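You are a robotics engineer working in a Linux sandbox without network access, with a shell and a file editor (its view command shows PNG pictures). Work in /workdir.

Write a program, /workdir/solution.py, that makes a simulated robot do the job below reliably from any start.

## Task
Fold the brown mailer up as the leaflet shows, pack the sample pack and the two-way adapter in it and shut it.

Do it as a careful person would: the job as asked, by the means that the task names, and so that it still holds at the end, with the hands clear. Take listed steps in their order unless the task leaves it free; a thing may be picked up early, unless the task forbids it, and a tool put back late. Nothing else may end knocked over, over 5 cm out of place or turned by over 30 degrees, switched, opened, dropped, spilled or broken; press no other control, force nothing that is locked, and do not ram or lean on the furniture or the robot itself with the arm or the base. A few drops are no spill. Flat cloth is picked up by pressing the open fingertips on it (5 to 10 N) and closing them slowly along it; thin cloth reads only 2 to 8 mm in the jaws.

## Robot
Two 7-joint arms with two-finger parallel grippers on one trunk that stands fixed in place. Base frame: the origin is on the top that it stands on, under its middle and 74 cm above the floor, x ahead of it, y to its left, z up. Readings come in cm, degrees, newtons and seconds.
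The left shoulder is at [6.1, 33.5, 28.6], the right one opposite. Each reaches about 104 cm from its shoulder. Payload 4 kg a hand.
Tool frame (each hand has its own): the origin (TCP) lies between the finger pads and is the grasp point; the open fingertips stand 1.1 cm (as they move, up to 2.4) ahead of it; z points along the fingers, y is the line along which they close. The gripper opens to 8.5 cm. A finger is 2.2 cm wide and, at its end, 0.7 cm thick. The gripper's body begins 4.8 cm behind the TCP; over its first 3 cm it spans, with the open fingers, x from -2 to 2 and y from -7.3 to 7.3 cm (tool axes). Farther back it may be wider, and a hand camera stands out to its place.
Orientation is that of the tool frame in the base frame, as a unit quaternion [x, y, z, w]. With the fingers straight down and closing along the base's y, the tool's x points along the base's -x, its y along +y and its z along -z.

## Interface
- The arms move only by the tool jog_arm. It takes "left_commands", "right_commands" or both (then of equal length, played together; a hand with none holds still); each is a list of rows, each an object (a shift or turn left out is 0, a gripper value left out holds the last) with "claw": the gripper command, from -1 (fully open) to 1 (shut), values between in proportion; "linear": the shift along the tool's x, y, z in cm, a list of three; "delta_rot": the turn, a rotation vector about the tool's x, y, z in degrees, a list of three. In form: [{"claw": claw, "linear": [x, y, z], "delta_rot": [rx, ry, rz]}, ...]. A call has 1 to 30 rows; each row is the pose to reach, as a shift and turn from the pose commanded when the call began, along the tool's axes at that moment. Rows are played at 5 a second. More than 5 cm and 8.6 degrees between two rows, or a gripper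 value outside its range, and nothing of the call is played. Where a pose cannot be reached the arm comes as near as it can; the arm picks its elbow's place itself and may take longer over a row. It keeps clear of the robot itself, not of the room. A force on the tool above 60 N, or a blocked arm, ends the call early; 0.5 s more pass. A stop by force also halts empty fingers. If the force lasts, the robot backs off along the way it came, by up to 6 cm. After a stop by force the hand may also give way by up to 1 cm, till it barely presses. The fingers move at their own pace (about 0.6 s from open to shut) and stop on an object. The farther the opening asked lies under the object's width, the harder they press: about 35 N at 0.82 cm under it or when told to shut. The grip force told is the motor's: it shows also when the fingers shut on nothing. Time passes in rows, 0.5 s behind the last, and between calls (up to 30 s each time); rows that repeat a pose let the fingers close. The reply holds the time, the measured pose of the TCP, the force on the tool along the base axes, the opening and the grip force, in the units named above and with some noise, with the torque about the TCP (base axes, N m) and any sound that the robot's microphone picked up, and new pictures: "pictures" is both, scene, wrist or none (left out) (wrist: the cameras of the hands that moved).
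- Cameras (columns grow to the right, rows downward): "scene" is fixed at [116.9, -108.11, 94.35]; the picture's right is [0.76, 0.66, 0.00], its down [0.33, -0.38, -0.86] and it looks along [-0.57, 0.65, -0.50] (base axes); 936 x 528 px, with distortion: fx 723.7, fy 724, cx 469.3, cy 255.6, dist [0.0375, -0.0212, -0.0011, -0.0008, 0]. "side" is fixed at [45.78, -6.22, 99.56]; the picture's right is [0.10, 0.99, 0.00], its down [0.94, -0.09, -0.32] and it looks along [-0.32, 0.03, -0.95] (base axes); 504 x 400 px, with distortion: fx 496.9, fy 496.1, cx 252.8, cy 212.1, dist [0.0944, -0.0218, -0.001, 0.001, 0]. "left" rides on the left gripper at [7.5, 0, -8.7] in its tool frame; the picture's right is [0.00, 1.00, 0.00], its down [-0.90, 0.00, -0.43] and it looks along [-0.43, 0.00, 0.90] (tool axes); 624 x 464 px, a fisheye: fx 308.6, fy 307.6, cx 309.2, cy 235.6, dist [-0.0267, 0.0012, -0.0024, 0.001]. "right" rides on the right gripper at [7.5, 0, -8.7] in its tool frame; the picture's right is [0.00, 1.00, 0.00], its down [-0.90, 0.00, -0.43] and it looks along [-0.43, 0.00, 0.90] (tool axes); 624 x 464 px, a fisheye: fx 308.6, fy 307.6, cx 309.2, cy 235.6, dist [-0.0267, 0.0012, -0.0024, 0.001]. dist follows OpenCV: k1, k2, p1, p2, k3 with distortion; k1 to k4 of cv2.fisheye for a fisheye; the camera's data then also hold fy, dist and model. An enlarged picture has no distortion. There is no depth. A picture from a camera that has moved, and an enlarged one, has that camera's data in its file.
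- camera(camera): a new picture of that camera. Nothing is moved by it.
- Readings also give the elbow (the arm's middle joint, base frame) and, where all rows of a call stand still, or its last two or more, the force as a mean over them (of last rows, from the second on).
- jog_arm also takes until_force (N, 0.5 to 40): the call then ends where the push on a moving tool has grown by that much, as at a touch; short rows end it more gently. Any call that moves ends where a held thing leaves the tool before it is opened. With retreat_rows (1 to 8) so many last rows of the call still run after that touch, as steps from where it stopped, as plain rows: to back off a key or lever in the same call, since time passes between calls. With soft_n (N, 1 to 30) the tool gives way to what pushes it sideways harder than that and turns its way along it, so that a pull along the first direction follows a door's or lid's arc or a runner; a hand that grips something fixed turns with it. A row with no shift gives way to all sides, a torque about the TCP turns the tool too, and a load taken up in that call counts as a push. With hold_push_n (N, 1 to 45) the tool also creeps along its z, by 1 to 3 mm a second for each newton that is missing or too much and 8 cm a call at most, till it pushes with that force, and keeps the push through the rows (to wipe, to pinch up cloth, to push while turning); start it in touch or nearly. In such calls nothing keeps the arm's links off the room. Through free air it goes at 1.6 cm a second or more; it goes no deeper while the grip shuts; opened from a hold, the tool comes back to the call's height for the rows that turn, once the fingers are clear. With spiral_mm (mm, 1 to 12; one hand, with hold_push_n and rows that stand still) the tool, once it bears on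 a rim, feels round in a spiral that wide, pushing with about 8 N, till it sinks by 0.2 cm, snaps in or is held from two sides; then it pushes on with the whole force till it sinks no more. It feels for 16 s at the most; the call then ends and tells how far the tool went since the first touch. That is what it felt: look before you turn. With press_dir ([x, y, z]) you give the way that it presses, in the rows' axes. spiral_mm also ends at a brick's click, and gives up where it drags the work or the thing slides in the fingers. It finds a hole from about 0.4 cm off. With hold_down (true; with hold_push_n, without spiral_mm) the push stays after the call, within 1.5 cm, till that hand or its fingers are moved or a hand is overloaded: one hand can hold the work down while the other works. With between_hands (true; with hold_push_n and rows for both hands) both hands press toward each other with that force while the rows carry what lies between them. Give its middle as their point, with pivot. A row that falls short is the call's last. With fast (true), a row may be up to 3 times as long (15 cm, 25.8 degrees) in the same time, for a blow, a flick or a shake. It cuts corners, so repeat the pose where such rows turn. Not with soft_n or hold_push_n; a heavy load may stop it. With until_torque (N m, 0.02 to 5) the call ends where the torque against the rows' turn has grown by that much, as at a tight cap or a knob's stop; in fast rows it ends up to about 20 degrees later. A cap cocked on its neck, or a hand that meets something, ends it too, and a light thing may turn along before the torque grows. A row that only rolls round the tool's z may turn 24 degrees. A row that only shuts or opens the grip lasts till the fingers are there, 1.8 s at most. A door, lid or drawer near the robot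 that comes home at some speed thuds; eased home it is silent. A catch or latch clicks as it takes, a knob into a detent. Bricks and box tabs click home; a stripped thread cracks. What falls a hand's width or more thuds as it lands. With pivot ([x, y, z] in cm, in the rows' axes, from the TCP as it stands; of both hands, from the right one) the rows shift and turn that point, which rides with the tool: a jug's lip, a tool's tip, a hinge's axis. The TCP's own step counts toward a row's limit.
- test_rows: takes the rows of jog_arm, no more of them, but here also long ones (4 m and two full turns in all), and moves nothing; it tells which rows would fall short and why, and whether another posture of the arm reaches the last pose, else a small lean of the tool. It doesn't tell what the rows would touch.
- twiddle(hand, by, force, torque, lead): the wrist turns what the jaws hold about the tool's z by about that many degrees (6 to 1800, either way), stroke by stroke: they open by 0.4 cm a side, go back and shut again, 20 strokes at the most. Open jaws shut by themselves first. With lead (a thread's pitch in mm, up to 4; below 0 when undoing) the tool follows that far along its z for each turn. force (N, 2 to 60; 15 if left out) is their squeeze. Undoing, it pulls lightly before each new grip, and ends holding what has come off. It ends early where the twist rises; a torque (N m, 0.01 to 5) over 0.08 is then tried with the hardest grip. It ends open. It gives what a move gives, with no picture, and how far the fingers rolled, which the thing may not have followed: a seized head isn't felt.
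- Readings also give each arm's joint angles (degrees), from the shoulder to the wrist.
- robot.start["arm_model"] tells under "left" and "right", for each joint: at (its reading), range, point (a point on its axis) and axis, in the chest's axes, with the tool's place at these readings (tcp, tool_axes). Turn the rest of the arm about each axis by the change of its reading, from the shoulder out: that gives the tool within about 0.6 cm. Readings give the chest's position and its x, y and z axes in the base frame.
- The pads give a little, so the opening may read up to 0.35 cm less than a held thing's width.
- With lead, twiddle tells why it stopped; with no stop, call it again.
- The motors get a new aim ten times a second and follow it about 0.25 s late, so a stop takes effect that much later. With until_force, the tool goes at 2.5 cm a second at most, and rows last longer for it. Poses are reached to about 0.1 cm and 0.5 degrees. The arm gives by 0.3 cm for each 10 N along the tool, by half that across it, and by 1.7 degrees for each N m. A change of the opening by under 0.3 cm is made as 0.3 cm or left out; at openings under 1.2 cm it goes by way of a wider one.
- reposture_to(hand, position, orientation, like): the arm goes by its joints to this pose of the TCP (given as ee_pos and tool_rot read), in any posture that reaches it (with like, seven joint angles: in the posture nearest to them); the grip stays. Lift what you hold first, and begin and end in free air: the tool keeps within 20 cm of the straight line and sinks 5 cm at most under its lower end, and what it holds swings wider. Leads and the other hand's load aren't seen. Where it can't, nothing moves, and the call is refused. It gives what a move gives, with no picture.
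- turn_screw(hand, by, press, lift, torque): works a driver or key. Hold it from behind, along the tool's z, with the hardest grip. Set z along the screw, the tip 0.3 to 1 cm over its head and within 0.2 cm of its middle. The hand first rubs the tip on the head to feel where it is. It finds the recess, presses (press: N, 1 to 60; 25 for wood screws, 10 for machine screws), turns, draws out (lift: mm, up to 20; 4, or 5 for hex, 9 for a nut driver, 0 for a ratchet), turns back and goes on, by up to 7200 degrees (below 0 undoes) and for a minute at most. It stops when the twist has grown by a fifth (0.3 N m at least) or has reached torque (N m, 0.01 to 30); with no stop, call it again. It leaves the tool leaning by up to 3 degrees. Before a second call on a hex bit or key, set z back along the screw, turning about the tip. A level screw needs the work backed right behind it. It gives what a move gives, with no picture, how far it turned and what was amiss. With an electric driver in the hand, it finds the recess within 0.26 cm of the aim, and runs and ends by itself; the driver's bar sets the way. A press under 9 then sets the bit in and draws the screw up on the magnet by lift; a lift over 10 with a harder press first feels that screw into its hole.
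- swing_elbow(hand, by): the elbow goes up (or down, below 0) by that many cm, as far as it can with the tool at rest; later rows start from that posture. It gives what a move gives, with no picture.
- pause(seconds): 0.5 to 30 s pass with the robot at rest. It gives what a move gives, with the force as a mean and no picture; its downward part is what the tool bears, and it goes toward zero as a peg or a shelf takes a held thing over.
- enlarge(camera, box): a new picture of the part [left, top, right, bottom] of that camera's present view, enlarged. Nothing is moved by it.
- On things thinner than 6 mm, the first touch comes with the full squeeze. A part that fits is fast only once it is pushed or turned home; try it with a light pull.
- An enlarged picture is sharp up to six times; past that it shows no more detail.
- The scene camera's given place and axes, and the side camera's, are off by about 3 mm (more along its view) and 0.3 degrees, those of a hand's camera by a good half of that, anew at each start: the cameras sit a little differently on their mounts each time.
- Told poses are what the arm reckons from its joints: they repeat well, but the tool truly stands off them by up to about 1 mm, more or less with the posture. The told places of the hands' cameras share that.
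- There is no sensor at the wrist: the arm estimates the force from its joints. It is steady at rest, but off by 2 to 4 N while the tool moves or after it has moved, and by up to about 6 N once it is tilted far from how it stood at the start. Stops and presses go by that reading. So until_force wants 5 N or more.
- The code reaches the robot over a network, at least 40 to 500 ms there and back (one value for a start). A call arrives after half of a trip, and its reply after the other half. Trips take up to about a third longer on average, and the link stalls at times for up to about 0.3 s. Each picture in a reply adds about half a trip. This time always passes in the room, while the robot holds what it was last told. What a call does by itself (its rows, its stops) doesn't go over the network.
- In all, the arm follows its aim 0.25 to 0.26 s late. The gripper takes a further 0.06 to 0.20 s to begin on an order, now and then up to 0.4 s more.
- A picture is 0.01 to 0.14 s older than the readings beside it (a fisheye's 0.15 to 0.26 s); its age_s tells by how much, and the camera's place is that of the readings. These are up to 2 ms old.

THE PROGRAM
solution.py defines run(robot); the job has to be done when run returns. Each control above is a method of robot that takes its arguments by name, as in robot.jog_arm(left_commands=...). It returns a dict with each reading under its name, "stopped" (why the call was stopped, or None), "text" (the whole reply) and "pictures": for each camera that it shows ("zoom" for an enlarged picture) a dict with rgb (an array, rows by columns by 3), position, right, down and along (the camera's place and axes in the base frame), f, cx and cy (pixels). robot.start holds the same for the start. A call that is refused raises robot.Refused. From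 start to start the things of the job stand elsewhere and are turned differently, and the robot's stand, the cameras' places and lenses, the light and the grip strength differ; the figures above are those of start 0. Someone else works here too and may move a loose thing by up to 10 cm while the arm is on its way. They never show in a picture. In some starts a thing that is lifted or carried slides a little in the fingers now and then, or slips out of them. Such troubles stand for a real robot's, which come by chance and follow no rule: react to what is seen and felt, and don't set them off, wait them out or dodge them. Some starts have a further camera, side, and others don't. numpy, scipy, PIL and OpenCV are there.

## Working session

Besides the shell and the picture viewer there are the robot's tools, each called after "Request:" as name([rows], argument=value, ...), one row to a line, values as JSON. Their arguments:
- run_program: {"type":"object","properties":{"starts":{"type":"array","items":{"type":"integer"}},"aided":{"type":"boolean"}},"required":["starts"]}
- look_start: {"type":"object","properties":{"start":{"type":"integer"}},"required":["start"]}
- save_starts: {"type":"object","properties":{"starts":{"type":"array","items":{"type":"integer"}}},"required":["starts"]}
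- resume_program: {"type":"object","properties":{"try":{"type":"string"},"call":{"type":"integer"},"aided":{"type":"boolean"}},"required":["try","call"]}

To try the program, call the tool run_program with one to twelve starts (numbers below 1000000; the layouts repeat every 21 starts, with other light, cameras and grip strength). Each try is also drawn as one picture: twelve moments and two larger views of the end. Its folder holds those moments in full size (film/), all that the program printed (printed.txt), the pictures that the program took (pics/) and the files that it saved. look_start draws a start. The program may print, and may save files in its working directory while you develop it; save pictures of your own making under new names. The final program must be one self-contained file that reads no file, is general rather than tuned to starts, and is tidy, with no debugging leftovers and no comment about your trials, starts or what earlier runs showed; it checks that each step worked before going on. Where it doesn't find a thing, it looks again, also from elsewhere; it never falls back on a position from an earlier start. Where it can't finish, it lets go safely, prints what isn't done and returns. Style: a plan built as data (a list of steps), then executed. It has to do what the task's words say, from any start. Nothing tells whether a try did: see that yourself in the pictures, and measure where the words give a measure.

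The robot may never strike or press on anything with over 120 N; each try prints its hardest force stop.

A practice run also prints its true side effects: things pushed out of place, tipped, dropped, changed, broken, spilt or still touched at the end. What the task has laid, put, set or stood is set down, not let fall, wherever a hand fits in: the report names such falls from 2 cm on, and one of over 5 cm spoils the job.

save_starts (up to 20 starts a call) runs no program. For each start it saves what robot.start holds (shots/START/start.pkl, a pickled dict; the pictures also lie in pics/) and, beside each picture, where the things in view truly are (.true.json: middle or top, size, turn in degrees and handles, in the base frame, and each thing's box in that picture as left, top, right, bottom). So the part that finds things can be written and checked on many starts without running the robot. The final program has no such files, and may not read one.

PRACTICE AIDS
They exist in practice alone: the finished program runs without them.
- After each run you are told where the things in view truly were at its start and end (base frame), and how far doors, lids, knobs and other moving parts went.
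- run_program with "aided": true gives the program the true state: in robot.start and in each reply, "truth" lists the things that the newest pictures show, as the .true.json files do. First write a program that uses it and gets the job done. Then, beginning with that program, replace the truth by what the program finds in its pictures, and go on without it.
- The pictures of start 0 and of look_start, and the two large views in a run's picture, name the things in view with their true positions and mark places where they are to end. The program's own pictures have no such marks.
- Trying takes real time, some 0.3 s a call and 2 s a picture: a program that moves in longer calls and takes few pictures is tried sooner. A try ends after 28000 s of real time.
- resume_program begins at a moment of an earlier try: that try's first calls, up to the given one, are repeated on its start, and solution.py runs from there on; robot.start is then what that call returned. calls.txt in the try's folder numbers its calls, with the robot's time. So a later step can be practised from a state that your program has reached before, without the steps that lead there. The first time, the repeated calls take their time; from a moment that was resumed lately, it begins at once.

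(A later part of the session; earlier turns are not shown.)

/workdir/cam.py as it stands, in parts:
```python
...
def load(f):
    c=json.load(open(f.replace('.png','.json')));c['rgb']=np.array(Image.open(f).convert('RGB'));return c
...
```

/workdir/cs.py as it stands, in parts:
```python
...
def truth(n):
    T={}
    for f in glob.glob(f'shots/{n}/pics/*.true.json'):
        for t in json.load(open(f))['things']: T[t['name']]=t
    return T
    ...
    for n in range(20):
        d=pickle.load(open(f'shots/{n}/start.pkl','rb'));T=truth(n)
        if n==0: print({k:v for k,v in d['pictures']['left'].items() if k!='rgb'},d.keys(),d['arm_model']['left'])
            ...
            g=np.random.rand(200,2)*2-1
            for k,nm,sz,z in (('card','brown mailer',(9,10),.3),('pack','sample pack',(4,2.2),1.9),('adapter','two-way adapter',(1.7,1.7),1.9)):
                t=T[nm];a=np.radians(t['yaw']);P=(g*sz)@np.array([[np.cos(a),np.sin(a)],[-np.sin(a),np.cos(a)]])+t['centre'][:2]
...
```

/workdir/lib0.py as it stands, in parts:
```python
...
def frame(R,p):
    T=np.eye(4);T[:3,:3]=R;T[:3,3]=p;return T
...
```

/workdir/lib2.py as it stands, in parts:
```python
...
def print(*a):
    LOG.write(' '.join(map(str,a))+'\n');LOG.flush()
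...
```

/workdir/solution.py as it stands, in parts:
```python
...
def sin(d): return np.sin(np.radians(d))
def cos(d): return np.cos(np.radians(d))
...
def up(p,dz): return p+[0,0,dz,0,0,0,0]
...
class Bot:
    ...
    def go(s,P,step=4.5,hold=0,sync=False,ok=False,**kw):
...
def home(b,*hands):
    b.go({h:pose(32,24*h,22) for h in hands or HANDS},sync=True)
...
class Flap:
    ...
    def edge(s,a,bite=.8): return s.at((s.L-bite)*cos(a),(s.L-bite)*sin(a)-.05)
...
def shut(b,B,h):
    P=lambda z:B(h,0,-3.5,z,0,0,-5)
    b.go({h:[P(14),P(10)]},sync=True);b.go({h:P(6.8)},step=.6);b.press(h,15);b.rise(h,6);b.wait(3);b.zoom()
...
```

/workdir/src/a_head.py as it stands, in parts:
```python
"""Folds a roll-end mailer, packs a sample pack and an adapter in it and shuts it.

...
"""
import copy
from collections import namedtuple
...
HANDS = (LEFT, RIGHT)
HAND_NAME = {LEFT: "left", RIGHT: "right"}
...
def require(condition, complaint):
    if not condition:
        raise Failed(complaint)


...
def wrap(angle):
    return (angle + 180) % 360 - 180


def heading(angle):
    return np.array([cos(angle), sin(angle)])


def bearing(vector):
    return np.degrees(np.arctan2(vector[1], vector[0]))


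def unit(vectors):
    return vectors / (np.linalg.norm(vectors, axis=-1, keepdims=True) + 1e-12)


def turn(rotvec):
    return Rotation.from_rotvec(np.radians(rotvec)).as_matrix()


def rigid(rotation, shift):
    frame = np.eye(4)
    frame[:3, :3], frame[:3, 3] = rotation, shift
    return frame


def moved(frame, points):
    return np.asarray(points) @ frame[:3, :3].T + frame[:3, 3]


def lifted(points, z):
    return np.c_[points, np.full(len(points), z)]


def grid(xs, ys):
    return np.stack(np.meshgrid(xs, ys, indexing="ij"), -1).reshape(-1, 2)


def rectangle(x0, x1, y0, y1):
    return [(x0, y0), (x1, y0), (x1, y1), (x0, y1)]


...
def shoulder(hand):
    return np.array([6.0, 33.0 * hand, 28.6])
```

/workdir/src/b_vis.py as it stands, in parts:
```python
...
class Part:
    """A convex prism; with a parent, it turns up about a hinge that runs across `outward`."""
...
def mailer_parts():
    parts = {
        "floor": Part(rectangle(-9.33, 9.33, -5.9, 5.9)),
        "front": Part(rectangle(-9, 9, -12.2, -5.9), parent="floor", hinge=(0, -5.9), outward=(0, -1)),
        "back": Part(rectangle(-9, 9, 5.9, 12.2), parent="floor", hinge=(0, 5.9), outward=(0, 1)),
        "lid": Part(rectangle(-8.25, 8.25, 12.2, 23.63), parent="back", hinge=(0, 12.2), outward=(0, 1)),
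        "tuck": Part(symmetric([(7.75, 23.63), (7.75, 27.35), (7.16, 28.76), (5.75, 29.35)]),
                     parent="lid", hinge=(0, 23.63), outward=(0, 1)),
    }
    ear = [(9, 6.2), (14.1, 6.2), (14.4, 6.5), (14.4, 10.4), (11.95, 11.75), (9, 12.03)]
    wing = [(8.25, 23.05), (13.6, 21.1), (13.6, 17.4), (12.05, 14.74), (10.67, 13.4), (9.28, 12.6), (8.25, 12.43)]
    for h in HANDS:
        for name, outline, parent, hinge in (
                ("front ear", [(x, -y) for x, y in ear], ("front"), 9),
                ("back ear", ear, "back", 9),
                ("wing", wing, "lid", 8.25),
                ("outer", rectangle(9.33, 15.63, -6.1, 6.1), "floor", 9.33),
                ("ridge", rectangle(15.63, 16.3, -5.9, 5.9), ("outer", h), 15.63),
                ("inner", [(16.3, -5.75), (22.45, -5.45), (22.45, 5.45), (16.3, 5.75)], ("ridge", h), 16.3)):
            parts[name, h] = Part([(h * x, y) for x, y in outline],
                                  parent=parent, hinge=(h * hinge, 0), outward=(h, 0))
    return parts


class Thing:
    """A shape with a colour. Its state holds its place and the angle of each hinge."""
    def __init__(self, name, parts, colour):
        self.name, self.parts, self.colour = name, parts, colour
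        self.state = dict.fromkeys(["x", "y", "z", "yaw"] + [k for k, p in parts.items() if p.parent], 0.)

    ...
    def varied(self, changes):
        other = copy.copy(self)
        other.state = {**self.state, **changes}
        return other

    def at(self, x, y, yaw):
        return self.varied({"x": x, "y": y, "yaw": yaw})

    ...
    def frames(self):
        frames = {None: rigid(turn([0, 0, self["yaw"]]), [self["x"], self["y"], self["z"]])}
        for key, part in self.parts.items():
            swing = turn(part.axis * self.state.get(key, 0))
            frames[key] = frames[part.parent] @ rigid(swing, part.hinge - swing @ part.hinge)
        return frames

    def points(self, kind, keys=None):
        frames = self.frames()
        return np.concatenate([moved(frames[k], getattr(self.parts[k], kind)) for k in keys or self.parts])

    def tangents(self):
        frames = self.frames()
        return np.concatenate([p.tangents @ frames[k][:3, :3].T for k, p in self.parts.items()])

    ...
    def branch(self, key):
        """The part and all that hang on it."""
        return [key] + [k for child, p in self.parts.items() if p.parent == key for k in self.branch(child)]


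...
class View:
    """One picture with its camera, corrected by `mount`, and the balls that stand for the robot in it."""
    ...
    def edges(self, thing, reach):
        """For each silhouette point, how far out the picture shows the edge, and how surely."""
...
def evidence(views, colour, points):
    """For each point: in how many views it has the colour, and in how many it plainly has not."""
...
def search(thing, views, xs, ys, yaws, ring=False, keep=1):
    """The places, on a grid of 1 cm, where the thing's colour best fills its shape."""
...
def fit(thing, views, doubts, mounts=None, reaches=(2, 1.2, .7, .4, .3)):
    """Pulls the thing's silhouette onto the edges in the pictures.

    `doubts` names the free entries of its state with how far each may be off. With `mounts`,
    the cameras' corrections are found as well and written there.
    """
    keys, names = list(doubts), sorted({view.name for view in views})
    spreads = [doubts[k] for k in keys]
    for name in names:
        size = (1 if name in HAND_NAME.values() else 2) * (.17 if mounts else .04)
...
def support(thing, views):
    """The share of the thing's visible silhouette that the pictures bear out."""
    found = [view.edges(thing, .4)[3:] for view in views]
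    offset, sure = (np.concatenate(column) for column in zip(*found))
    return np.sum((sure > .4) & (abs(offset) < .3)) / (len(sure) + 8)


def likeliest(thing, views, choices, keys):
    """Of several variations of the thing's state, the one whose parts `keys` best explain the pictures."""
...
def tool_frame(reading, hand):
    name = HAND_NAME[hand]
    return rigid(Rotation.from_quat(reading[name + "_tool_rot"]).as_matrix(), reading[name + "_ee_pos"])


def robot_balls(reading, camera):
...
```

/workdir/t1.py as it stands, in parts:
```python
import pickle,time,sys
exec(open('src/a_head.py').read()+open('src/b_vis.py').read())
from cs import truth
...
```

```bash
cd /workdir && cat > t2.py <<'E'
import pickle,time,sys,collections
exec(open('src/a_head.py').read()+open('src/b_vis.py').read())
from cs import truth
R=collections.defaultdict(list);EE=[]
for n in range(20):
    d=pickle.load(open(f'shots/{n}/start.pkl','rb'));T=truth(n);t0=time.time()
    mounts={k:np.zeros(6) for k in d['pictures']}
    V=[View(k,p,mounts[k],robot_balls(d,k)) for k,p in d['pictures'].items()]
    m=Thing('m',mailer_parts(),is_card);t=T['brown mailer']
    f=fit(m.at(*t['centre'][:2],t['yaw']),V,{'x':.03,'y':.03,'yaw':.4},mounts);flat=m.points('rim')
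    keys=[k for k,p in m.parts.items() for _ in p.rim];tg=m.tangents()
    for v in V:
        idx,p,nr,off,s=v.edges(f,.5)
        for i,o,w in zip(idx,off,s):
            if w>.5: R[(keys[i][0] if isinstance(keys[i],tuple) else keys[i],int(round(bearing(abs(tg[i]))/30)*30),'w' if v.name in('left','right') else 'f')].append(o)
    V=V[:1]+V[1:] ;V=[v for v in V if v.name!='side'];out=[]
    for nm,th in (('sample pack',Thing('p',{'b':Part(rectangle(-4.5,4.5,-2.5,2.5),1.9)},is_blue)),('two-way adapter',Thing('a',{'b':Part(rectangle(-2.65,2.65,-2,2),1.9)},is_white))):
        t=T[nm];C=search(th,V,(-8,45),(-55,55),np.arange(0,180,10),True,4)
        F=[fit(c,V,{'x':2,'y':2,'yaw':20},reaches=(1.2,.8,.5,.4,.3)) for c in C];S=[support(f,V) for f in F];f=F[0]
        e=(f.centre-t['centre'][:2])@turn([0,0,t['yaw']])[:2,:2]
        out.append(f"{np.round(e,1)} {wrap(2*(f['yaw']-t['yaw']))/2:.0f} {np.round(S,2)}")
    print(n,*out)
for k in sorted(R):
    if len(R[k])>60: print(k,len(R[k]),round(np.median(R[k]),2),end='; ')
E
python3 t2.py
```

```text
0 [-0.1 -0.2] 1 [0.8 0.  0.  0. ] [-0.9  0.3] 2 [0.5  0.   0.   0.37]
1 [0.  0.1] -0 [0.7  0.4  0.45 0.  ] [-16.7 -18.3] -62 [0.   0.22 0.   0.26]
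2 [0.1 0. ] -0 [0.91 0.   0.39 0.  ] [-0.8 -0.1] -0 [0.72 0.27 0.   0.03]
3 [-0.   0.1] -0 [0.83 0.03 0.45 0.  ] [27.   1.4] 50 [0.49 0.   0.2  0.28]
4 [-0.  0.] 0 [0.75 0.35 0.25 0.  ] [-0.9 -0. ] 3 [0.6  0.36 0.04 0.28]
5 [ 0.1 -0.1] -0 [0.7 0.  0.  0. ] [-59.    2.2] 13 [0.39 0.   0.   0.  ]
6 [ 0.2 -0. ] 0 [0.79 0.26 0.   0.11] [-0.8 -0. ] -0 [0.86 0.21 0.09 0.27]
7 [-0.  -0.1] 0 [0.92 0.56 0.41 0.42] [-0.8  0.1] 1 [0.63 0.47 0.   0.28]
8 [-0.2  0. ] -1 [0.85 0.   0.49 0.  ] [-0.6  0.4] -1 [0.36 0.26 0.   0.17]
9 [ 0.2 -0. ] -0 [0.6  0.   0.   0.42] [-0.9  0.1] -4 [0.69 0.4  0.03 0.29]
10 [-0.   0.1] 0 [0.9  0.   0.   0.36] [-1.6  0.9] -89 [0.39 0.   0.27 0.05]
11 [ 0.  -0.1] 0 [0.9 0.  0.  0. ] [-0.7 -0.1] -1 [0.84 0.   0.   0.  ]
12 [-0. -0.] -0 [0.88 0.16 0.21 0.  ] [-0.5 -0.2] -1 [0.53 0.33 0.32 0.3 ]
13 [-0.   0.1] 1 [0.76 0.   0.17 0.12] [-0.8 -0.3] 17 [0.25 0.04 0.44 0.47]
14 [-0.3  1.2] 34 [0.31 0.51 0.   0.  ] [-1. -0.] -0 [0.74 0.4  0.31 0.  ]
15 [-0.   0.2] 1 [0.9 0.  0.  0. ] [-1.3 -1. ] 90 [0.33 0.53 0.28 0.  ]
16 [-0.1 -0. ] 0 [0.56 0.38 0.48 0.  ] [-1.6 -0.8] -90 [0.28 0.47 0.   0.09]
17 [-0.1  0.1] 1 [0.88 0.   0.5  0.  ] [-0.8  0.1] 1 [0.85 0.36 0.   0.02]
18 [-0.  -0.2] 0 [0.84 0.3  0.73 0.43] [66.4 22.5] -15 [0.17 0.11 0.48 0.04]
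19 [-0.1 -0. ] -0 [0.91 0.39 0.45 0.  ] [-0.7  0. ] -1 [0.86 0.   0.36 0.03]
('back ear', 0, 'f') 185 0.02; ('back ear', 30, 'f') 222 0.05; ('back ear', 90, 'f') 405 0.08; ('back ear', 90, 'w') 90 0.04; ('front', 0, 'f') 1203 -0.0; ('front', 0, 'w') 1150 -0.0; ('front ear', 0, 'f') 364 0.03; ('front ear', 0, 'w') 353 0.02; ('front ear', 30, 'f') 265 0.07; ('front ear', 30, 'w') 235 0.05; ('front ear', 90, 'f') 393 0.04; ('front ear', 90, 'w') 339 0.03; ('inner', 0, 'f') 1196 -0.11; ('inner', 0, 'w') 675 -0.12; ('inner', 90, 'f') 912 -0.0; ('inner', 90, 'w') 591 -0.01; ('outer', 0, 'f') 195 -0.04; ('outer', 0, 'w') 133 -0.05; ('tuck', 0, 'f') 376 -0.0; ('tuck', 30, 'f') 102 0.03; ('tuck', 60, 'f') 101 0.02; ('tuck', 90, 'f') 310 -0.0; ('wing', 30, 'f') 712 -0.03; ('wing', 30, 'w') 67 -0.03; ('wing', 60, 'f') 316 -0.02; ('wing', 90, 'f') 387 -0.01; 
```

```bash
cd /workdir && cat runs/*/log.txt | grep -o -i -E "(stopp|held thing|out of reach|row [0-9]+|heard|near|clear|elbow|blocked|limit)[^#]{0,200}" | sed -E 's/[-0-9.]+/N/g' | cut -c1-190 | sort | uniq -c | sort -rn | head -30; tail -3 runs/037_start13/calls.txt | cut -c1-300; grep -n "def jog\|test_rows" e*.py | head
```

```text
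     10 elbow: [N, N, N]
      8 stopped in row N (right hand): the held thing left the tool; the commanded pose is now the measured one
      8 out of reach, approached as far as the arm can: row N (row N: joint N at its end (N is at the shoulder); short by N cm and N degrees)
      4 out of reach, approached as far as the arm can: row N (row N: joint N, N at its end (N is at the sh
      3 stopped in row N (left hand): the held thing left the tool; the commanded pose is now the measured one
      3 row N, N, N, N, N, N, N, N (row N: the arm would meet the robot's body; short by N cm and N degrees; no clear posture reaches the last pose from here; it does with the tool turned by [N, N
      2 row N, N, N, N, N, N, N, N, N, N, N, N, N, N, N, N, N, N, N, N, N, N, N, N, N, N (row N: joint N at its end (N is at the shoulder); short by N cm and N degrees; no clear posture reach
      2 row N, N, N, N, N, N, N, N, N, N, N, N, N, N, N (row N: the arm would meet the robot's body; short by N cm and N degrees; no clear posture reaches the last pose from here; it does with t
      2 row N, N, N, N, N, N, N, N, N, N, N (row N: the arm would meet the robot's body; short by N cm and N degrees; no clear posture reaches the last pose from here; it does with the tool turned b
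      2 heard: click, click
      1 stopped in row N (right hand): the force on the tool changed by as much as was asked; the commanded pose now l
      1 stopped in row N (right hand): the arm was blocked (upper arm on something outside); the commanded pose is now the measured one
      1 row N, N, N, N, N, N, N, N, N, N, N, N, N, N, N, N, N, N, N, N, N, N (row N: joint N at its end (N is at the shoulder); short by N cm and N degrees; another posture of the arm reaches
      1 row N, N, N, N, N, N, N, N, N, N, N, N, N, N, N, N, N, N, N (row N: joint N at its end (N is at the shoulder); short by N cm and N degrees; another posture of the arm reaches the last po
      1 row N, N, N, N, N, N, N, N, N, N, N, N, N, N, N, N, N (row N: the arm would meet the robot's body; short by N cm and N degrees; no clear posture reaches the last pose from here; it doe
      1 row N, N, N, N, N, N, N, N, N, N, N, N, N, N (row N: the arm would meet the robot's body; short by N cm and N degrees; no clear posture reaches the last pose from here; it does with the t
      1 row N, N, N, N, N, N, N, N, N, N, N, N, N (row N: the arm would meet the robot's body; short by N cm and N degrees; no clear posture reaches the last pose from here)
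      1 row N, N, N, N, N, N, N, N, N, N, N (row N: the arm would meet the robot's body; short by N cm and N degrees; another posture of the arm reaches the last pose)
      1 out of reach, approached as far as the arm can: row N (row N: joint N, N at its end (N is at the 
      1 out of reach, approached as far as the arm can: row N (row N: joint N at its end (N is at the should
      1 out of reach, approached as far as the arm can: row N (row N: joint N at its end (N is at the shoul
238 388.8 s pause
239 388.9 s enlarge
240 389.1 s camera
e4.py:29:            r=robot.test_rows(left_commands=rows)
```

```bash
cd /workdir && sed -n 20,45p e4.py; grep -h "short by" runs/*/log.txt | cut -c1-420 | awk 'NR%7==1' | head -6; grep -h -B2 -A2 "held thing" runs/03*/log.txt | cut -c1-200 | head -24; cat runs/031*/log.txt | cut -c1-160 | head -30
```

```text
        b.go(right=[B(a,5.3) for a in np.linspace(pk,55,5)],hold=1);Z()
    b.go(right=P(-4,-14,10,180))
    b.go(left=frame(down(90),[25,10,15]),right=frame(down(-179),[40,-25,25]))
    for psi in (90,180):
      b.go(left=frame(down(psi),[25,10,15]))
      for y in (0,4,8,12,16):
        for z in (3,15):
            inv=np.linalg.inv(b.cmd['left'])
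            rows=[{'linear':(inv@[x,y,z,1])[:3].tolist()} for x in [25]+list(range(18,-8,-1))]
            r=robot.test_rows(left_commands=rows)
            print(psi,y,z,r['text'][:260].replace('\n',' | '))
left hand out of reach, approached as far as the arm can: row 9 (row 9: joint 4 at its end (1 is at the shoulder); short by 3.0 cm and 0.0 degrees)
90 8 15 left hand would fall short: row 20, 21, 22, 23, 24, 25, 26, 27 (row 20: the arm would meet the robot's body; short by 1.1 cm and 0.0 degrees; no clear posture reaches the last pose from here; it does with the tool turned by [-11.0, -11.0, 0.0] degrees about th
180 8 3 left hand would fall short: row 17, 18, 19, 20, 21, 22, 23, 24, 25, 26, 27 (row 17: the arm would meet the robot's body; short by 0.9 cm and 0.0 degrees; another posture of the arm reaches the last pose)
#77 t160 raise_back R e(6.7 -8.3 5.8) F(-1 -1 -1) w2.3  right hand out of reach, approached as far as the arm can: row 4 (row 4: joint 4 at its end (1 is at the shoulder); short by 2.7 cm and 7.0 degrees)
#29 t249 roll_side L e(-0.1 -0.3 0.3) F(-1 -4 6) w4.3 riw=61
   tab 89.6 98.8 61.3 6.46 0.27
#30 t250 roll_side L e(0.0 -0.5 0.4) F(2 1 -0) w4.0 riw=63 rwt=98 stopped in row 3 (left hand): the held thing left the tool; the commanded pose is now the measured one
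   tab 89.1 98.1 62.9 6.56 0.27
#31 t252 roll_side L e(0.1 -0.7 0.5) F(-1 -10 9) w3.8 
--
#35 t258 roll_side L e(0.2 -0.8 1.2) F(-2 -9 24) w3.4 
   tab 89.1 98.1 62.9 6.56 0.27
#36 t259 seat b@[35.0, 0.3, 0.2] 90/0 rbe=86 rfe=86 riw=37 row=57 rwt=64 stopped in row 3 (left hand): the held thing left the tool; the commanded pose is now the measured one
#37 t260 seat riw=41 row=54 rwt=72
#38 t261 press riw=46
--
#4 t246 roll_over riw=26 rwt=98
   tab 88.3 98.4 25.8 3.39 2.89
#5 t248 roll_over riw=46 stopped in row 4 (left hand): the held thing left the tool; the commanded pose is now the measured one
   tab 88.9 98.3 45.7 4.88 1.20
#6 t249 roll_over riw=54
#1 t212 seat bw=87 b@[35.1, 0.0, 0.2] 89/0 lbe=90 lfe=90 liw=101 low=90 lwt=79 rbe=89 rfe=84 s@[0.7, -21.6, 1.0] -39/0 t@[13.0, 21.1, 1.0] 81/0
#3 t215 press liw=91 lwt=88 heard: click, click
   tab 90.4 88.3 91.4 8.63 -0.01
   tab 89.5 88.3 91.1 8.59 -0.00
#7 t220 take_wall R e(-0.0 -0.1 0.0) F(-1 -1 -0) w1.0 
   tab 89.6 88.3 92.1 8.70 -0.01
#8 t221 let_go rbe=84
#9 t222 let_go fw=88
  Z#12 bw=87 fw=88 lbe=90 lfe=90 liw=92 low=90 lwt=88 rbe=84 rfe=84
#15 t228 roll_side R e(-0.0 -0.0 -0.0) F(-1 -1 -2) w1.0 b@[35.0, -0.1, 1.2] 89/6
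  Z#17 bw=87 fw=88 lbe=90 lfe=90 liw=92 low=90 lwt=88
#19 t231 roll_side R e(-0.0 -0.0 0.0) F(-2 -2 -2) w1.0 b@[35.0, 0.0, 0.4] 89/1 riw=6 row=12 rwt=7
#20 t232 press R e(-0.0 0.0 -0.1) F(-4 -3 13) w1.0 
#21 t234 roll_side row=40
#22 t236 roll_side rbe=88 rfe=88 row=73
#23 t237 roll_side rbe=89 riw=4 row=87 rwt=5
#24 t240 roll_side rfe=90 riw=11 row=90 rwt=53
#25 t242 roll_side L e(-0.0 -0.2 0.4) F(0 -2 7) w3.7 riw=23 rwt=100
   tab 90.4 100.0 23.0 3.22 2.76
#26 t244 roll_side L e(-0.1 0.0 0.4) F(-1 1 7) w4.1 riw=45
   tab 90.4 99.8 45.1 4.94 1.00
#27 t246 roll_side L e(-0.1 0.1 0.6) F(-2 2 12) w4.4 riw=59
   tab 90.3 99.5 59.4 6.34 0.28
#28 t248 roll_side L e(-0.1 -0.2 0.4) F(-1 -3 9) w4.4 
   tab 90.2 99.5 59.6 6.36 0.28
#29 t249 roll_side L e(-0.1 -0.3 0.3) F(-1 -4 6) w4.3 riw=61
   tab 89.6 98.8 61.3 6.46 0.27
#30 t250 roll_side L e(0.0 -0.5 0.4) F(2 1 -0) w4.0 riw=63 rwt=98 stopped in row 3 (left hand): the held thing left the tool; the commanded pose is now the meas
   tab 89.1 98.1 62.9 6.56 0.27
#31 t252 roll_side L e(0.1 -0.7 0.5) F(-1 -10 9) w3.8 
```

```bash
cd /workdir && df -h . | tail -1; ls runs/037_start13/pics | head -8; cat runs/037_start13/pics/$(ls runs/037_start13/pics | grep json | head -1) | head -c 600; python3 - <<'E'
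import re
s=open('src/b_vis.py').read()
s=s.replace('[(16.3, -5.75), (22.45, -5.45), (22.45, 5.45), (16.3, 5.75)]','[(16.3, -5.63), (22.45, -5.35), (22.45, 5.35), (16.3, 5.63)]').replace('("front"), 9','"front", 9')
s=s.replace('''["x", "y", "z", "yaw"] + [k for k, p in parts.items() if p.parent], 0.)''','''["x", "y", "z", "yaw", "pitch"] + [k for k in parts if parts[k].parent], 0.)''')
s=s.replace('''        frames = {None: rigid(turn([0, 0, self["yaw"]]), [self["x"], self["y"], self["z"]])}
''','''        rotation = turn([0, 0, self["yaw"]]) @ turn([0, self["pitch"], 0])
        frames = {None: rigid(rotation, [self["x"], self["y"], self["z"]])}
''')
open('src/b_vis.py','w').write(s)
E
cat > src/c_mot.py <<'E'

class Eyes:
    """Takes pictures and keeps the corrections of the cameras' places."""

    def __init__(self, robot):
        self.robot = robot
        self.cameras = ["left", "right", "scene"] + ["side"] * ("side" in robot.start["pictures"])
        self.mounts = {name: np.zeros(6) for name in self.cameras}

    def views_of(self, reading):
        return [View(name, picture, self.mounts[name], robot_balls(reading, name))
                for name, picture in reading["pictures"].items() if name in self.mounts]

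    def views(self, cameras=("left", "right", "scene")):
        return [view for name in cameras for view in self.views_of(self.robot.camera(camera=name))]


# ---------------------------------------------------------------- moving
# A pose is [x, y, z of the fingertips, bearing of the hand's camera, lean toward x, lean toward y, opening].

def pose(x, y, z, facing=0., lean=(0., 0.), opening=0.):
    return np.array([x, y, z, facing, *lean, opening], float)


def tool_axes(p):
    return turn([-p[5], p[4], 0]) @ turn([0, 0, p[3]]) @ np.diag([1., -1, -1])


def finger_reach(opening):
    """How far the fingertips stand ahead of the TCP."""
    return np.sqrt(32.5 - (max(opening, 0) / 2 - .6) ** 2) - 3.27


def frame_of(p):
    axes = tool_axes(p)
    return rigid(axes, p[:3] - finger_reach(p[6]) * axes[:, 2])


def pose_of(frame, like):
    """The pose with this tool frame, with the opening and the winding of the pose `like`."""
    top = -frame[:3, 2]
    lean = unit(top[:2]) * np.degrees(np.arctan2(np.hypot(*top[:2]), top[2]))
    facing = bearing(turn([lean[1], -lean[0], 0]) @ frame[:3, 0])
    tip = frame[:3, 3] - finger_reach(like[6]) * top
    return pose(*tip, like[3] + wrap(facing - like[3]), lean, like[6])


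def shifted(p, shift):
    return np.r_[p[:3] + shift, p[3:]]


def raised(p, height):
    return shifted(p, [0, 0, height])


def withdrawn(p, distance):
    return shifted(p, -distance * tool_axes(p)[:, 2])


def opened(p, opening):
    return np.r_[p[:6], opening]


def swung(p, point, rotvec):
    rotation = turn(rotvec)
    return pose_of(rigid(rotation, point - rotation @ point) @ frame_of(p), p)


def by_corner(p):
    """Raises a leaning hand so that the fingertips' lowest corner is at the pose's height."""
    axes = tool_axes(p)
    return raised(p, 1.1 * abs(axes[2, 0]) + (.75 + p[6] / 2) * abs(axes[2, 1]))


def wrist(p):
    return moved(frame_of(p), [0, 0, -30.95])


def cramp(hand, p):
    """How much nearer to its shoulder the wrist would be than the elbow allows."""
    return 25.3 - np.linalg.norm(wrist(p) - shoulder(hand))


def winding(hand, p):
    """About how far the last joint is turned from its middle."""
    return p[3] - bearing(wrist(p) - shoulder(hand))


def eased(hand, p, way):
    """Leans the hand that way until the arm is not cramped."""
    p = p.copy()
    while cramp(hand, p) > 0 and np.hypot(*p[4:6]) < 70:
        p[4:6] += .5 * way
    return p


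class Arms:
    """Moves the hands along lists of poses."""

    def __init__(self, robot):
        self.robot, self.reading, self.aim = robot, robot.start, {}
        for hand, name in HAND_NAME.items():
            outward = bearing(self.reading[name + "_ee_pos"] - shoulder(hand))
            self.aim[hand] = pose(0, 0, 0, outward - hand * self.reading[name + "_joint angles"][6],
                                  opening=min(self.width(hand), 8.5))
        self.settle(HANDS)

    def width(self, hand):
        return self.reading[HAND_NAME[hand] + "_width"]

    def force(self, hand):
        return np.array(self.reading[HAND_NAME[hand] + "_contact_force"])

    def measured(self, hand):
        return pose_of(tool_frame(self.reading, hand), self.aim[hand])

    def settle(self, hands):
        self.aim.update({hand: self.measured(hand) for hand in hands})

    def rows(self, paths, step):
        """Cuts the paths into rows short enough for the arms, played together."""
        paths = {hand: path if isinstance(path, list) else [path] for hand, path in paths.items()}
        rows, last = [], self.aim
        for i in range(max(map(len, paths.values()))):
            goal = {hand: path[min(i, len(path) - 1)] for hand, path in paths.items()}
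            changes = [goal[hand] - last[hand] for hand in paths]
            count = int(np.ceil(max(
                max((np.linalg.norm(d[:3]) + .042 * np.hypot(*d[4:6]) + .3 * abs(d[6])) / step,
                    (abs(d[3]) + np.hypot(*d[4:6])) / 8.3, 1) for d in changes)))
            rows += [{hand: last[hand] + d * (k + 1) / count for hand, d in zip(paths, changes)}
                     for k in range(count)]
            last = goal
        return rows

    def commands(self, rows):
        commands = {}
        for hand in rows[0]:
            undo = np.linalg.inv(frame_of(self.aim[hand]))
            steps = [(undo @ frame_of(row[hand]), row[hand][6]) for row in rows]
            commands[HAND_NAME[hand] + "_commands"] = [
                {"linear": step[:3, 3].tolist(),
                 "delta_rot": np.degrees(Rotation.from_matrix(step[:3, :3]).as_rotvec()).tolist(),
                 "claw": float(np.clip(1 - opening / 4.25, -1, 1))} for step, opening in steps]
        return commands

    def move(self, paths, step=4.5, dwell=0, holding=False, **options):
        """Plays the paths. Returns False where a touch that was asked for ended them."""
        rows = self.rows(paths, step)
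        rows += rows[-1:] * dwell
        while rows:
            batch, rows = rows[:30], rows[30:]
            self.reading = self.robot.jog_arm(**self.commands(batch), **options)
            self.aim.update(batch[-1])
            stopped, text = self.reading["stopped"], self.reading["text"]
            if stopped or "hold_push_n" in options:
                self.settle(paths)
            require("out of reach" not in text, "an arm fell short")
            if stopped and "as was asked" in text:
                return False
            if stopped:
                require("left the tool" in text and not holding, str(stopped))
                rest = batch[int(re.search(r"stopped in row (\d+)", text)[1]):] + rows or batch[-1:]
                rows = self.rows({hand: [row[hand] for row in rest] for hand in paths}, step)
        return True

    def uncramped(self, paths, step):
        rows = self.rows(paths, step)
        return {hand: [eased(hand, row[hand], unit((row[hand][:3] - shoulder(hand))[:2])) for row in rows]
                for hand in paths}

    def travel(self, paths, step=4.4, **options):
        """Moves through free air, leaning away from the shoulder where the way passes near it."""
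        self.move(self.uncramped(paths, step), **options)
        self.settle(paths)

    def reaches(self, hand, path):
        """Whether the arm can follow the path from where it is."""
        rows = self.rows({hand: path}, 12)
        rows = rows[::-1 - len(rows) // 30][::-1]
        try:
            return "fall short" not in self.robot.test_rows(**self.commands(rows))["text"]
        except self.robot.Refused:
            return False

    def press(self, hand, force):
        """Presses straight down and keeps pressing until the hand is moved."""
        down = tool_axes(self.aim[hand]).T @ [0, 0, -1]
        self.move({hand: self.aim[hand]}, dwell=3, hold_push_n=force, hold_down=True, press_dir=down.tolist())

    def rise(self, hand, height):
        self.move({hand: raised(self.aim[hand], height)})
        self.settle([hand])

    def wait(self, seconds):
        self.reading = self.robot.pause(seconds=seconds)

E
sed -i 's/^import copy$/import copy\nimport re/' src/a_head.py
```

```text
/dev/vda        252G  1.9G   80G   3% /
254_scene.json
254_scene.png
255_zoom.json
255_zoom.png
256_side.json
256_side.png
263_zoom.json
263_zoom.png
{"position": [47.73, 64.24, 61.43], "right": [-0.9194, 0.3934, 0.0], "down": [0.216, 0.5047, -0.8358], "along": [-0.3288, -0.7684, -0.549], "f": 723.7, "cx": 469.3, "cy": 255.6, "fy": 724.0, "dist": [0.0375, -0.0212, -0.0011, -0.0008, 0], "model": "radial", "age_s": 0.107}
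```

```bash
cd /workdir && sed -n '/^def anchor/,$p' runs/036_start13/solution.py; cat runs/036_start13/log.txt | cut -c1-130 | head -14; echo; cat runs/037_start13/log.txt | cut -c1-130; echo; cat runs/035_start13/log.txt | cut -c1-130 | head -20; sed -n '/^def run/,$p' runs/034_start13/solution.py runs/028_start13/solution.py | grep -A6 "^def run"
```

```text
def anchor(b,B,h):
    p=B(h,9.95,2.5,6.8,90,10);b.go({h:[up(p,16)+B(h,4,-4,0)-B(h,0,0,0),up(p,10),p]},sync=True);b.press(h,30)
def tuck_in(b,B,h):
    b.go({h:[up(b.cmd[h],8),on_tuck(B,h,36,36,off=3)]},sync=True);b.go({h:[on_tuck(B,h,t,t,off=t/20) for t in (30,20,10,3)]})
    for k in [[(.7,0),(1,-10),(1.8,-22)],[(2.7,-34),(3.8,-45)],[(5.4,-55),(7.5,-62)],[(11,-66),(16,-67)],[(22,-67),(28,-67)],[(32,-70),(34,-77),(34,-84)],[(29,-85),(24,-84),(20,-84)]]:
        b.go({h:[on_tuck(B,h,*t) for t in k]},step=.6)
        if k[0][0] in(5.4,32,29): b.zoom()
    b.go({h:[on_tuck(B,h,20,-84,off=1.2),up(on_tuck(B,h,20,-84,off=1.2),7)]},step=2);b.zoom()
def shut(b,B,h):
    P=lambda z:B(h,0,-3.5,z,0,0,-5)
    b.go({h:[P(14),P(10)]},sync=True);b.go({h:P(6.8)},step=.6);b.press(h,15);b.rise(h,6);b.wait(3);b.zoom()
def run(robot):
    b=Bot(robot);b.cmd[1][6]=0;b.cmd[-1][6]=2.6;b.cmd[-1]=b.meas(-1);b.cmd[1]=b.meas(1);B=true_box(b)
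    anchor(b,B,-1);tuck_in(b,B,1);shut(b,B,1);leave(b,-1);home(b,1);b.wait(10);b.zoom()
#1 t325 anchor bw=91 b@[26.5, -0.1, 0.2] 90/0 fw=90 liw=91 llW=88 low=90 lwt=88 l=63 riw=98 rlW=88 row=90 rwt=82 s@[0.7, -21.6, 1.
#4 t332 tuck_in l=86 tf=4
#5 t333 tuck_in L e(0.1 0.0 0.3) F(0 0 8) w0.0 l=88 tf=14
#6 t334 tuck_in L e(0.5 0.0 0.4) F(6 -1 6) w0.0 tf=30
#7 t335 tuck_in L e(0.8 0.1 0.3) F(11 -0 4) w0.0 fw=91 tf=35
  Z#9 bw=91 fw=91 liw=91 llW=88 low=90 lwt=89 l=87 riw=98 rlW=89 row=90 rwt=82 tf=35
#11 t337 tuck_in tf=16
#12 t338 tuck_in l=81
  Z#14 bw=91 fw=91 liw=91 llW=88 low=90 lwt=89 l=81 riw=98 rlW=89 row=90 rwt=82 tf=16
#16 t342 tuck_in l=86
  Z#17 bw=91 fw=91 liw=91 llW=88 low=90 lwt=89 l=86 riw=98 rlW=89 row=90 rwt=82 tf=16
#19 t344 tuck_in l=75
  Z#20 bw=91 fw=91 liw=91 llW=88 low=90 lwt=89 l=75 riw=98 rlW=89 row=90 rwt=82 tf=16
#23 t347 shut l=88

#1 t336 break_tuck L e(0.0 0.0 -0.1) F(2 -0 6) w0.0 bw=91 b@[26.5, -0.1, 0.2] 90/0 fw=91 lfe=90 llW=88 low=90 lwt=89 l=87 riw=98 r
#2 t337 break_tuck L e(0.3 0.0 0.0) F(5 0 7) w0.0 tf=47
#3 t338 break_tuck L e(0.6 0.0 0.2) F(9 0 8) w0.0 tf=55
#4 t340 break_tuck l=73 tf=26
  Z#6 bw=91 fw=91 lfe=90 llW=88 low=90 lwt=89 l=73 riw=98 rlW=89 row=90 rwt=82 tf=26
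#8 t343 fold_tuck tf=29
#9 t344 fold_tuck L e(0.3 0.0 -0.2) F(5 1 -0) w0.0 bw=87 l=68 tf=50
#10 t345 fold_tuck L e(0.2 0.0 -0.2) F(6 1 -0) w0.0 l=59 tf=71
#11 t346 fold_tuck L e(0.1 0.0 -0.2) F(5 1 1) w0.0 l=52 tf=89
#12 t348 fold_tuck l=47 tf=109
  Z#14 bw=86 fw=91 lfe=90 liw=91 llW=89 low=90 lwt=89 l=46 riw=98 rlW=88 row=90 rwt=82 tf=110
#16 t353 fold_tuck bw=89 l=50 tf=61
  Z#17 bw=89 fw=91 lfe=90 llW=89 low=90 lwt=89 l=50 riw=98 rlW=88 row=90 rwt=82 tf=61
#20 t357 tuck_in l=56
#21 t358 tuck_in tf=88
#22 t360 tuck_in L e(0.1 -0.0 0.1) F(5 -1 1) w0.0 tf=112
  Z#23 bw=89 fw=91 lfe=90 liw=91 llW=89 low=90 lwt=89 l=55 riw=98 rlW=88 row=90 rwt=82 tf=112
#25 t362 tuck_in l=67 tf=102
  Z#26 bw=89 fw=90 lfe=90 llW=89 low=90 lwt=89 l=67 riw=98 rlW=88 row=90 rwt=82 tf=102
  Z#29 bw=89 fw=90 lfe=90 liw=91 llW=89 low=90 lwt=89 l=67 riw=98 rlW=88 row=90 rwt=82 tf=102
#31 t365 shut l=74 tf=100
#32 t367 shut l=90 tf=90
#33 t369 press bw=91 l=92 tf=88
  Z#36 bw=91 fw=90 lfe=90 liw=91 llW=88 low=90 lwt=89 l=92 riw=97 rlW=89 row=90 rwt=82 tf=88
  Z#41 bw=91 fw=90 lfe=90 liw=91 llW=88 low=90 lwt=89 l=92 riw=97 rlW=89 row=90 rwt=82 tf=88

#1 t298 drop_wing L e(0.0 -0.0 0.0) F(-2 -2 4) w0.3 b@[26.4, 0.0, 0.2] 90/0 lfe=90 liw=91 llW=98 low=90 lwt=88 l=51 rfe=90 riw=98 
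#3 t302 drop_wing bw=91 fw=89 lbe=90
#6 t310 drop_wing R e(0.0 -0.0 0.0) F(-3 0 1) w0.3 llW=90
#7 t311 drop_wing llW=88
#8 t313 drop_wing rbe=90
  Z#10 bw=91 fw=89 llW=88 lwt=88 l=50 rbe=90 rfe=90 riw=98 rlW=88 row=90 rwt=82
#12 t318 lid_down l=87
#13 t320 lid_down l=63
  Z#14 bw=91 fw=90 llW=88 lwt=88 l=63 rbe=90 rfe=90 riw=98 rlW=88 row=90 rwt=82
#16 t325 bend_tuck  the right upper arm leant on something, up to 20 N stops so far: 1 stopped in row 19 (right hand): the arm was
#17 t327 bend_tuck  stops so far: 1
#18 t329 bend_tuck  stops so far: 1
  Z#19 bw=91 fw=90 llW=88 lwt=88 l=63 rbe=90 rfe=90 riw=98 rlW=88 row=90 rwt=82
#21 t331 bend_tuck  stops so far: 1
#22 t333 bend_tuck l=66 stops so far: 1
#23 t335 bend_tuck b@[25.9, -0.1, 0.2] 89/0 l=69 stops so far: 1
  Z#24 bw=91 fw=90 lfe=90 liw=91 llW=89 low=90 lwt=88 l=69 riw=98 rlW=89 rwt=82
#26 t337 bend_tuck  stops so far: 1
#27 t339 let_go  stops so far: 1
#28 t340 let_go  stops so far: 1
def run(robot):
    b=Bot(robot);b.cmd[1][6]=0;b.cmd[-1][6]=0;b.cmd[-1]=b.meas(-1);b.cmd[1]=b.meas(1);B=true_box(b)
    b.go({1:up(b.cmd[1],8)});home(b,1);b.rise(-1,.3)
    b.go({-1:b.cmd[-1]+[-8,0,0,1,0,0,0]},step=1.5);b.go({-1:up(b.cmd[-1],-.2)});let_go(b,-1,3,8);home(b,-1)
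    wings(b)
import numpy as np, time, sys
from scipy.spatial.transform import Rotation as Rot
--
def run(robot):
    b=Bot(robot);b.cmd[1][6]=0;b.cmd[-1][6]=0
    F=Flap(true_box(b),1,(3.5,-5.9),(0,-1),6.3);h=1
    b.go({h:[F.at(4.5,12),F.at(4.5,4.5)]},sync=True)
    for peak,t in ((149,12),(158,4),(158,12),(166,10),(166,25)):
        b.go({h:[F.face(a) for a in (70,80,90,100,110,120,128,135,142,peak)]});b.wait(t);print(peak,t,'peak',b.truth['front wall']['now'],b.force(h))
        b.go({h:[F.face(a) for a in (135,125,105,95,90,85,80,70)]},hold=5);print('   rest',b.truth['front wall']['now'])
```

```bash
cd /workdir && cat > src/d_job.py <<'E'

# ---------------------------------------------------------------- what is known of the job

WALL, FLOOR_TOP, ITEM_TOP = 6.3, .3, 1.9
PLACE_DOUBTS = {"x": 1.5, "y": 1.5, "yaw": 5}


class Job:
    def __init__(self, robot):
        self.arms, self.eyes = Arms(robot), Eyes(robot)
        self.box = Thing("mailer", mailer_parts(), is_card)
        self.items = {
            "sample pack": Thing("sample pack", {"body": Part(rectangle(-4.5, 4.5, -2.5, 2.5), ITEM_TOP)}, is_blue),
            "adapter": Thing("adapter", {"body": Part(rectangle(-2.7, 2.7, -2, 2), ITEM_TOP)}, is_white)}
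        self.found = set()
        self.folds = {}
        self.holds = dict.fromkeys(HANDS)
        self.edge = None
        self.lead = RIGHT
        self.views = []

    def fitted(self, guess, **changes):
        doubts = {**PLACE_DOUBTS, **dict.fromkeys(self.folds, 4)}
        return fit(guess, self.views, doubts, **changes)

    def look(self):
        """Finds the mailer anew, folded as far as the job has come."""
        self.views = self.eyes.views(self.eyes.cameras)
        guess = self.box.varied(self.folds)
        box = self.fitted(guess)
        if support(box, self.views) < .6:
            around = [(c - 15, c + 15) for c in guess.centre]
            others = search(guess, self.views, *around, guess["yaw"] + np.arange(-48, 49, 4), keep=2)
            box = max([box] + [self.fitted(other) for other in others], key=lambda b: support(b, self.views))
        require(support(box, self.views) > .35, "the mailer does not look as it should")
        self.box = box
        return box

    def angle(self, key, choices):
        """Looks how far a hinge is folded. The expected angle comes first among the choices."""
        self.folds[key] = choices[0]
        self.look()
        box = likeliest(self.box, self.views, [{key: a} for a in choices], self.box.branch(key))
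        self.folds[key] = box[key]
        self.box = self.fitted(box)
        self.folds[key] = self.box[key]
        return self.box[key]

    def sight(self, name, views, near=None):
        """Looks for an item in the views, near a place or all over the table."""
        spans = [(c - 13, c + 13) for c in near] if near is not None else [(-12, self.edge + 2), (-58, 58)]
        guesses = search(self.items[name].varied({"z": 0, "pitch": 0}), views, *spans, np.arange(0, 180, 10), True, 3)
        for guess in guesses:
            item = fit(guess, views, {"x": 2, "y": 2, "yaw": 20}, reaches=(1.2, .8, .5, .4, .3))
            has, lacks = evidence(views, item.colour, item.points("face"))
            if support(item, views) > .45 and has.sum() > lacks.sum():
                self.items[name] = item
                self.found.add(name)
                return item
        return None


def at(box, hand, x, y, z, facing=0., lean_x=0., lean_y=0., opening=0.):
    """A pose given in the mailer's frame, mirrored for the right hand."""
    rotation = turn([0, 0, box["yaw"]])[:2, :2]
    return pose(*(box.centre + rotation @ [hand * x, y]), z, box["yaw"] - 90 + hand * facing,
                rotation @ [hand * lean_x, lean_y], opening)


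def front_of(box):
    return heading(box["yaw"] - 90)


def within_reach(box, hand, *place, **hand_pose):
    """As `at`, leaning toward the mailer's front as far as the arm needs, with z at the lowest corner."""
    return by_corner(eased(hand, at(box, hand, *place, **hand_pose), front_of(box)))


def hover(job, hand):
    return pose(max(job.box["x"] + 2, 30), job.box["y"] + 18 * hand, 17, 70 * hand)


def clear(job, *hands):
    """Lifts empty hands off the work, to where their cameras see it."""
    arms, paths = job.arms, {}
    for hand in hands:
        if job.holds[hand] == "press":
            arms.rise(hand, 3)
        job.holds[hand] = None
        paths[hand] = [raised(arms.aim[hand], max(12 - arms.aim[hand][2], 0)), hover(job, hand)]
    arms.travel(paths)


def press_floor(job, hand, x, y, lean, force):
    def spot():
        return within_reach(job.box, hand, x, y, FLOOR_TOP + .3, lean_x=lean)
    job.arms.travel({hand: [raised(job.arms.aim[hand], max(12 - job.arms.aim[hand][2], 0)), raised(spot(), 11)]})
    job.look()
    job.arms.travel({hand: [raised(spot(), 11), spot()]})
    job.holds[hand] = "press"
    job.arms.press(hand, force)
    job.look()
    require(np.linalg.norm((spot() - job.arms.aim[hand])[:2]) < 1.5, "the mailer has moved")


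def hold_floor(job, hand, x=4.5, y=0., lean=15.):
    """This hand holds the floor down, the other is free, and the mailer's place is fresh."""
    if job.holds[-hand]:
        clear(job, -hand)
    if job.holds[hand] == "press":
        job.look()
    else:
        press_floor(job, hand, x, y, lean, 40)


def pinch(job, hand, p, thickness, what):
    job.holds[hand] = what
    job.arms.move({hand: opened(p, 0)}, step=.5, dwell=2)
    check_pinch(job, hand, thickness)


def check_pinch(job, hand, thickness):
    require(-.2 < job.arms.width(hand) - thickness < .4, f"the {job.holds[hand]} is not between the fingers")


def let_go(job, hand, opening=3., distance=7.):
    arms = job.arms
    arms.move({hand: opened(arms.aim[hand], opening)}, step=.5, dwell=1)
    job.holds[hand] = None
    arms.travel({hand: withdrawn(arms.aim[hand], distance)})


# ---------------------------------------------------------------- finding everything

def table_edge(views, y):
    """How far ahead of the robot the bare table ends."""
    xs = np.arange(12, 70, .2)
    points = lifted(grid(xs, y + np.arange(-25, 26)), 0)
    table, other = evidence(views, is_table, points)
    card = evidence(views, is_card, points)[0]
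    return xs[np.cumsum((table - other + card).reshape(len(xs), -1).sum(1)).argmax()]


def survey(job):
    """Looks from several sides, with the flat blank as the cameras' calibration target."""
    arms, eyes = job.arms, job.eyes
    everywhere = (-5, 55), (-40, 40), np.arange(-180, 180, 4)
    middle = search(job.box, eyes.views(eyes.cameras), *everywhere, ring=True)[0]["y"] / 2
    eyes.mounts = {name: np.zeros(6) for name in eyes.cameras}
    views = []
    for facing, apart in ((-90, 18), (0, 24), (90, 14)):
        arms.travel({h: pose(33, middle + h * apart, 24, h * facing, opening=8.5) for h in HANDS})
        views += eyes.views(eyes.cameras if facing >= 0 else eyes.cameras[:2])
    box = search(job.box, views, *everywhere, ring=True)[0]
    box = fit(box, views, {"x": 3, "y": 3, "yaw": 8}, eyes.mounts, reaches=(2, 1.5, 1, .7, .4, .3, .3))
    require(min(support(box, views[:2]), support(box, views[-4:])) > .6, "the flat mailer is not found")
    job.box, job.views, job.edge = box.varied({"yaw": wrap(box["yaw"] - 90) + 90}), views, table_edge(views, box["y"])
    for name in job.items:
        job.sight(name, views)
    clear(job, *HANDS)

E
cat > src/e_fold.py <<'E'

# ---------------------------------------------------------------- folding the walls and ears

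class Flap:
    """Fingertip poses against a flap that lies `length` long in the direction `outward` from its hinge."""

    def __init__(self, box, hand, hinge, outward, length):
        self.box, self.hand, self.length = box, hand, length
        self.hinge, self.outward = np.array(hinge), np.array(outward)
        self.half_tip = np.abs(outward) @ [.75, 1.1]

    def beside(self, distance, z):
        return within_reach(self.box, self.hand, *(self.hinge + self.outward * (distance + self.half_tip)), z)

    def on_edge(self, angle):
        radius = self.length - .8
        return self.beside(radius * cos(angle), radius * sin(angle) - .05)

    def on_face(self, angle):
        if angle < 90:
            return self.beside((self.length - .25 * cos(angle)) * cos(angle) + .15 * sin(angle),
                               max(self.length * sin(angle) - 1.15, .1))
        radius = self.length - 1.3
        return self.beside(radius * cos(angle) + .15 * sin(angle), .15 + radius * sin(angle) - .15 * cos(angle))


def lift_flap(job, flap):
    """Lifts a flat flap by pressing the side of a fingertip against its edge."""
    arms, hand, length = job.arms, flap.hand, flap.length
    arms.travel({hand: [flap.beside(length + .8, 10), flap.beside(length + .8, 1)]})
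    arms.move({hand: [flap.beside(length + .8, -.25), flap.beside(length + .6, -.25), raised(flap.on_edge(0), -.2)]},
              step=.5, dwell=2)
    arms.move({hand: [flap.on_edge(a) for a in (2, 4, 6, 9, 12, 15, 18, 21, 24, 28, 32, 36, 40, 45, 50)]})
    arms.travel({hand: [flap.on_edge(38), flap.on_edge(26), flap.beside(length + .8, length * sin(24)),
                        flap.beside(length + .8, .6)]})


def crease_flap(job, flap, peak):
    """Pushes a lifted flap far over, so that it springs back to about upright."""
    arms, hand = job.arms, flap.hand
    angles = (18, 26, 34, 42, 50, 60, 70, 80, 90, 100, 110, 120, 128, 135, 142, peak)
    arms.move({hand: [flap.on_face(a) for a in angles]})
    arms.wait(4)
    arms.travel({hand: [flap.on_face(a) for a in (135, 120, 105, 90, 75)] + [raised(flap.on_face(65), 5)]})
    clear(job, hand)


def front_flap(box, hand, x):
    return Flap(box, hand, (x, -5.9), (0, -1), WALL)


def front_grip(job):
    """The hand and the place along the front wall where a fingertip can get at its edge, if any."""
    options = []
    for hand in HANDS:
        for x in (3.5, 4.5, 5.5, 6.5):
            table_left = job.edge - at(job.box, hand, x, -12.2, 0)[0]
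            if not -1.5 < table_left < 1.4:
                strain = cramp(hand, at(job.box, hand, x, -1, 2)) + cramp(-hand, at(job.box, -hand, 5, 2, 0)) * 1.5
                options.append((strain + 5 * x + 10 * (table_left < 2), hand, x))
    return min(options)[1:] if options else None


def push_blank_back(job):
    """Slides the flat blank away from the table's edge by the edges of its side flaps."""
    def both(y, z):
        return {h: within_reach(job.box, h, 18, y, z) for h in HANDS}
    job.arms.travel(both(-8.5, 8))
    job.arms.travel(both(-8.5, 1))
    job.arms.move(both(-8.5, -.1), step=.5)
    job.arms.move(both(-3.2, -.1), step=.6)
    job.arms.move(both(-4.5, 1))
    clear(job, *HANDS)


def raise_front(job):
    job.look()
    if not job.folds.get("front") and not front_grip(job):
        push_blank_back(job)
        job.look()
    hand, x = front_grip(job) or (LEFT, 3.5)
    hold_floor(job, -hand, 8.5 - x, 2, 10)
    peak = 157
    if job.folds.get("front", 0) < 15:
        lift_flap(job, front_flap(job.box, hand, x))
    for _ in range(2):
        flap = front_flap(job.box, hand, x)
        if peak > 157 or job.arms.aim[hand][2] > 5:
            job.arms.travel({hand: [flap.beside(WALL + 1, 10), flap.beside(WALL + 1, .6)]})
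        crease_flap(job, flap, peak)
        angle = job.angle("front", (88, 100, 75, 60, 45, 30, 15, 0))
        if not 15 < angle < 85:
            break
        peak += 4
    require(angle > 80, "the front wall does not stand")
    clear(job, -hand)


def room_around(points, places):
    """For each place (x, y, yaw) of the blank with its front wall up, how far the points stay from it."""
    offsets = points[None, :, :2] - places[:, None, :2]
    c, s = cos(places[:, 2:]), sin(places[:, 2:])
    x, y = abs(offsets[..., 0] * c + offsets[..., 1] * s), offsets[..., 1] * c - offsets[..., 0] * s
    blocks = ((22.8, -6.1, 6.1), (14.4, -7, 12), (13.6, 12, 21.5), (10.5, 12, 22.6), (7.8, 12, 29.35))
    return np.min([np.hypot(np.maximum(x - half, 0), np.maximum(np.maximum(near - y, y - far), 0))
                   for half, near, far in blocks], axis=(0, 2))


def work_route(job):
    """Where to fold the rest and the way there, as places (x, y, yaw), and the items in the way.

    The lid has to come out from under the robot's mast, the floor has to stay on the table.
    """
    start = np.array([job.box["x"], job.box["y"], job.box["yaw"]])
    farthest = min(job.edge - 2, 35)
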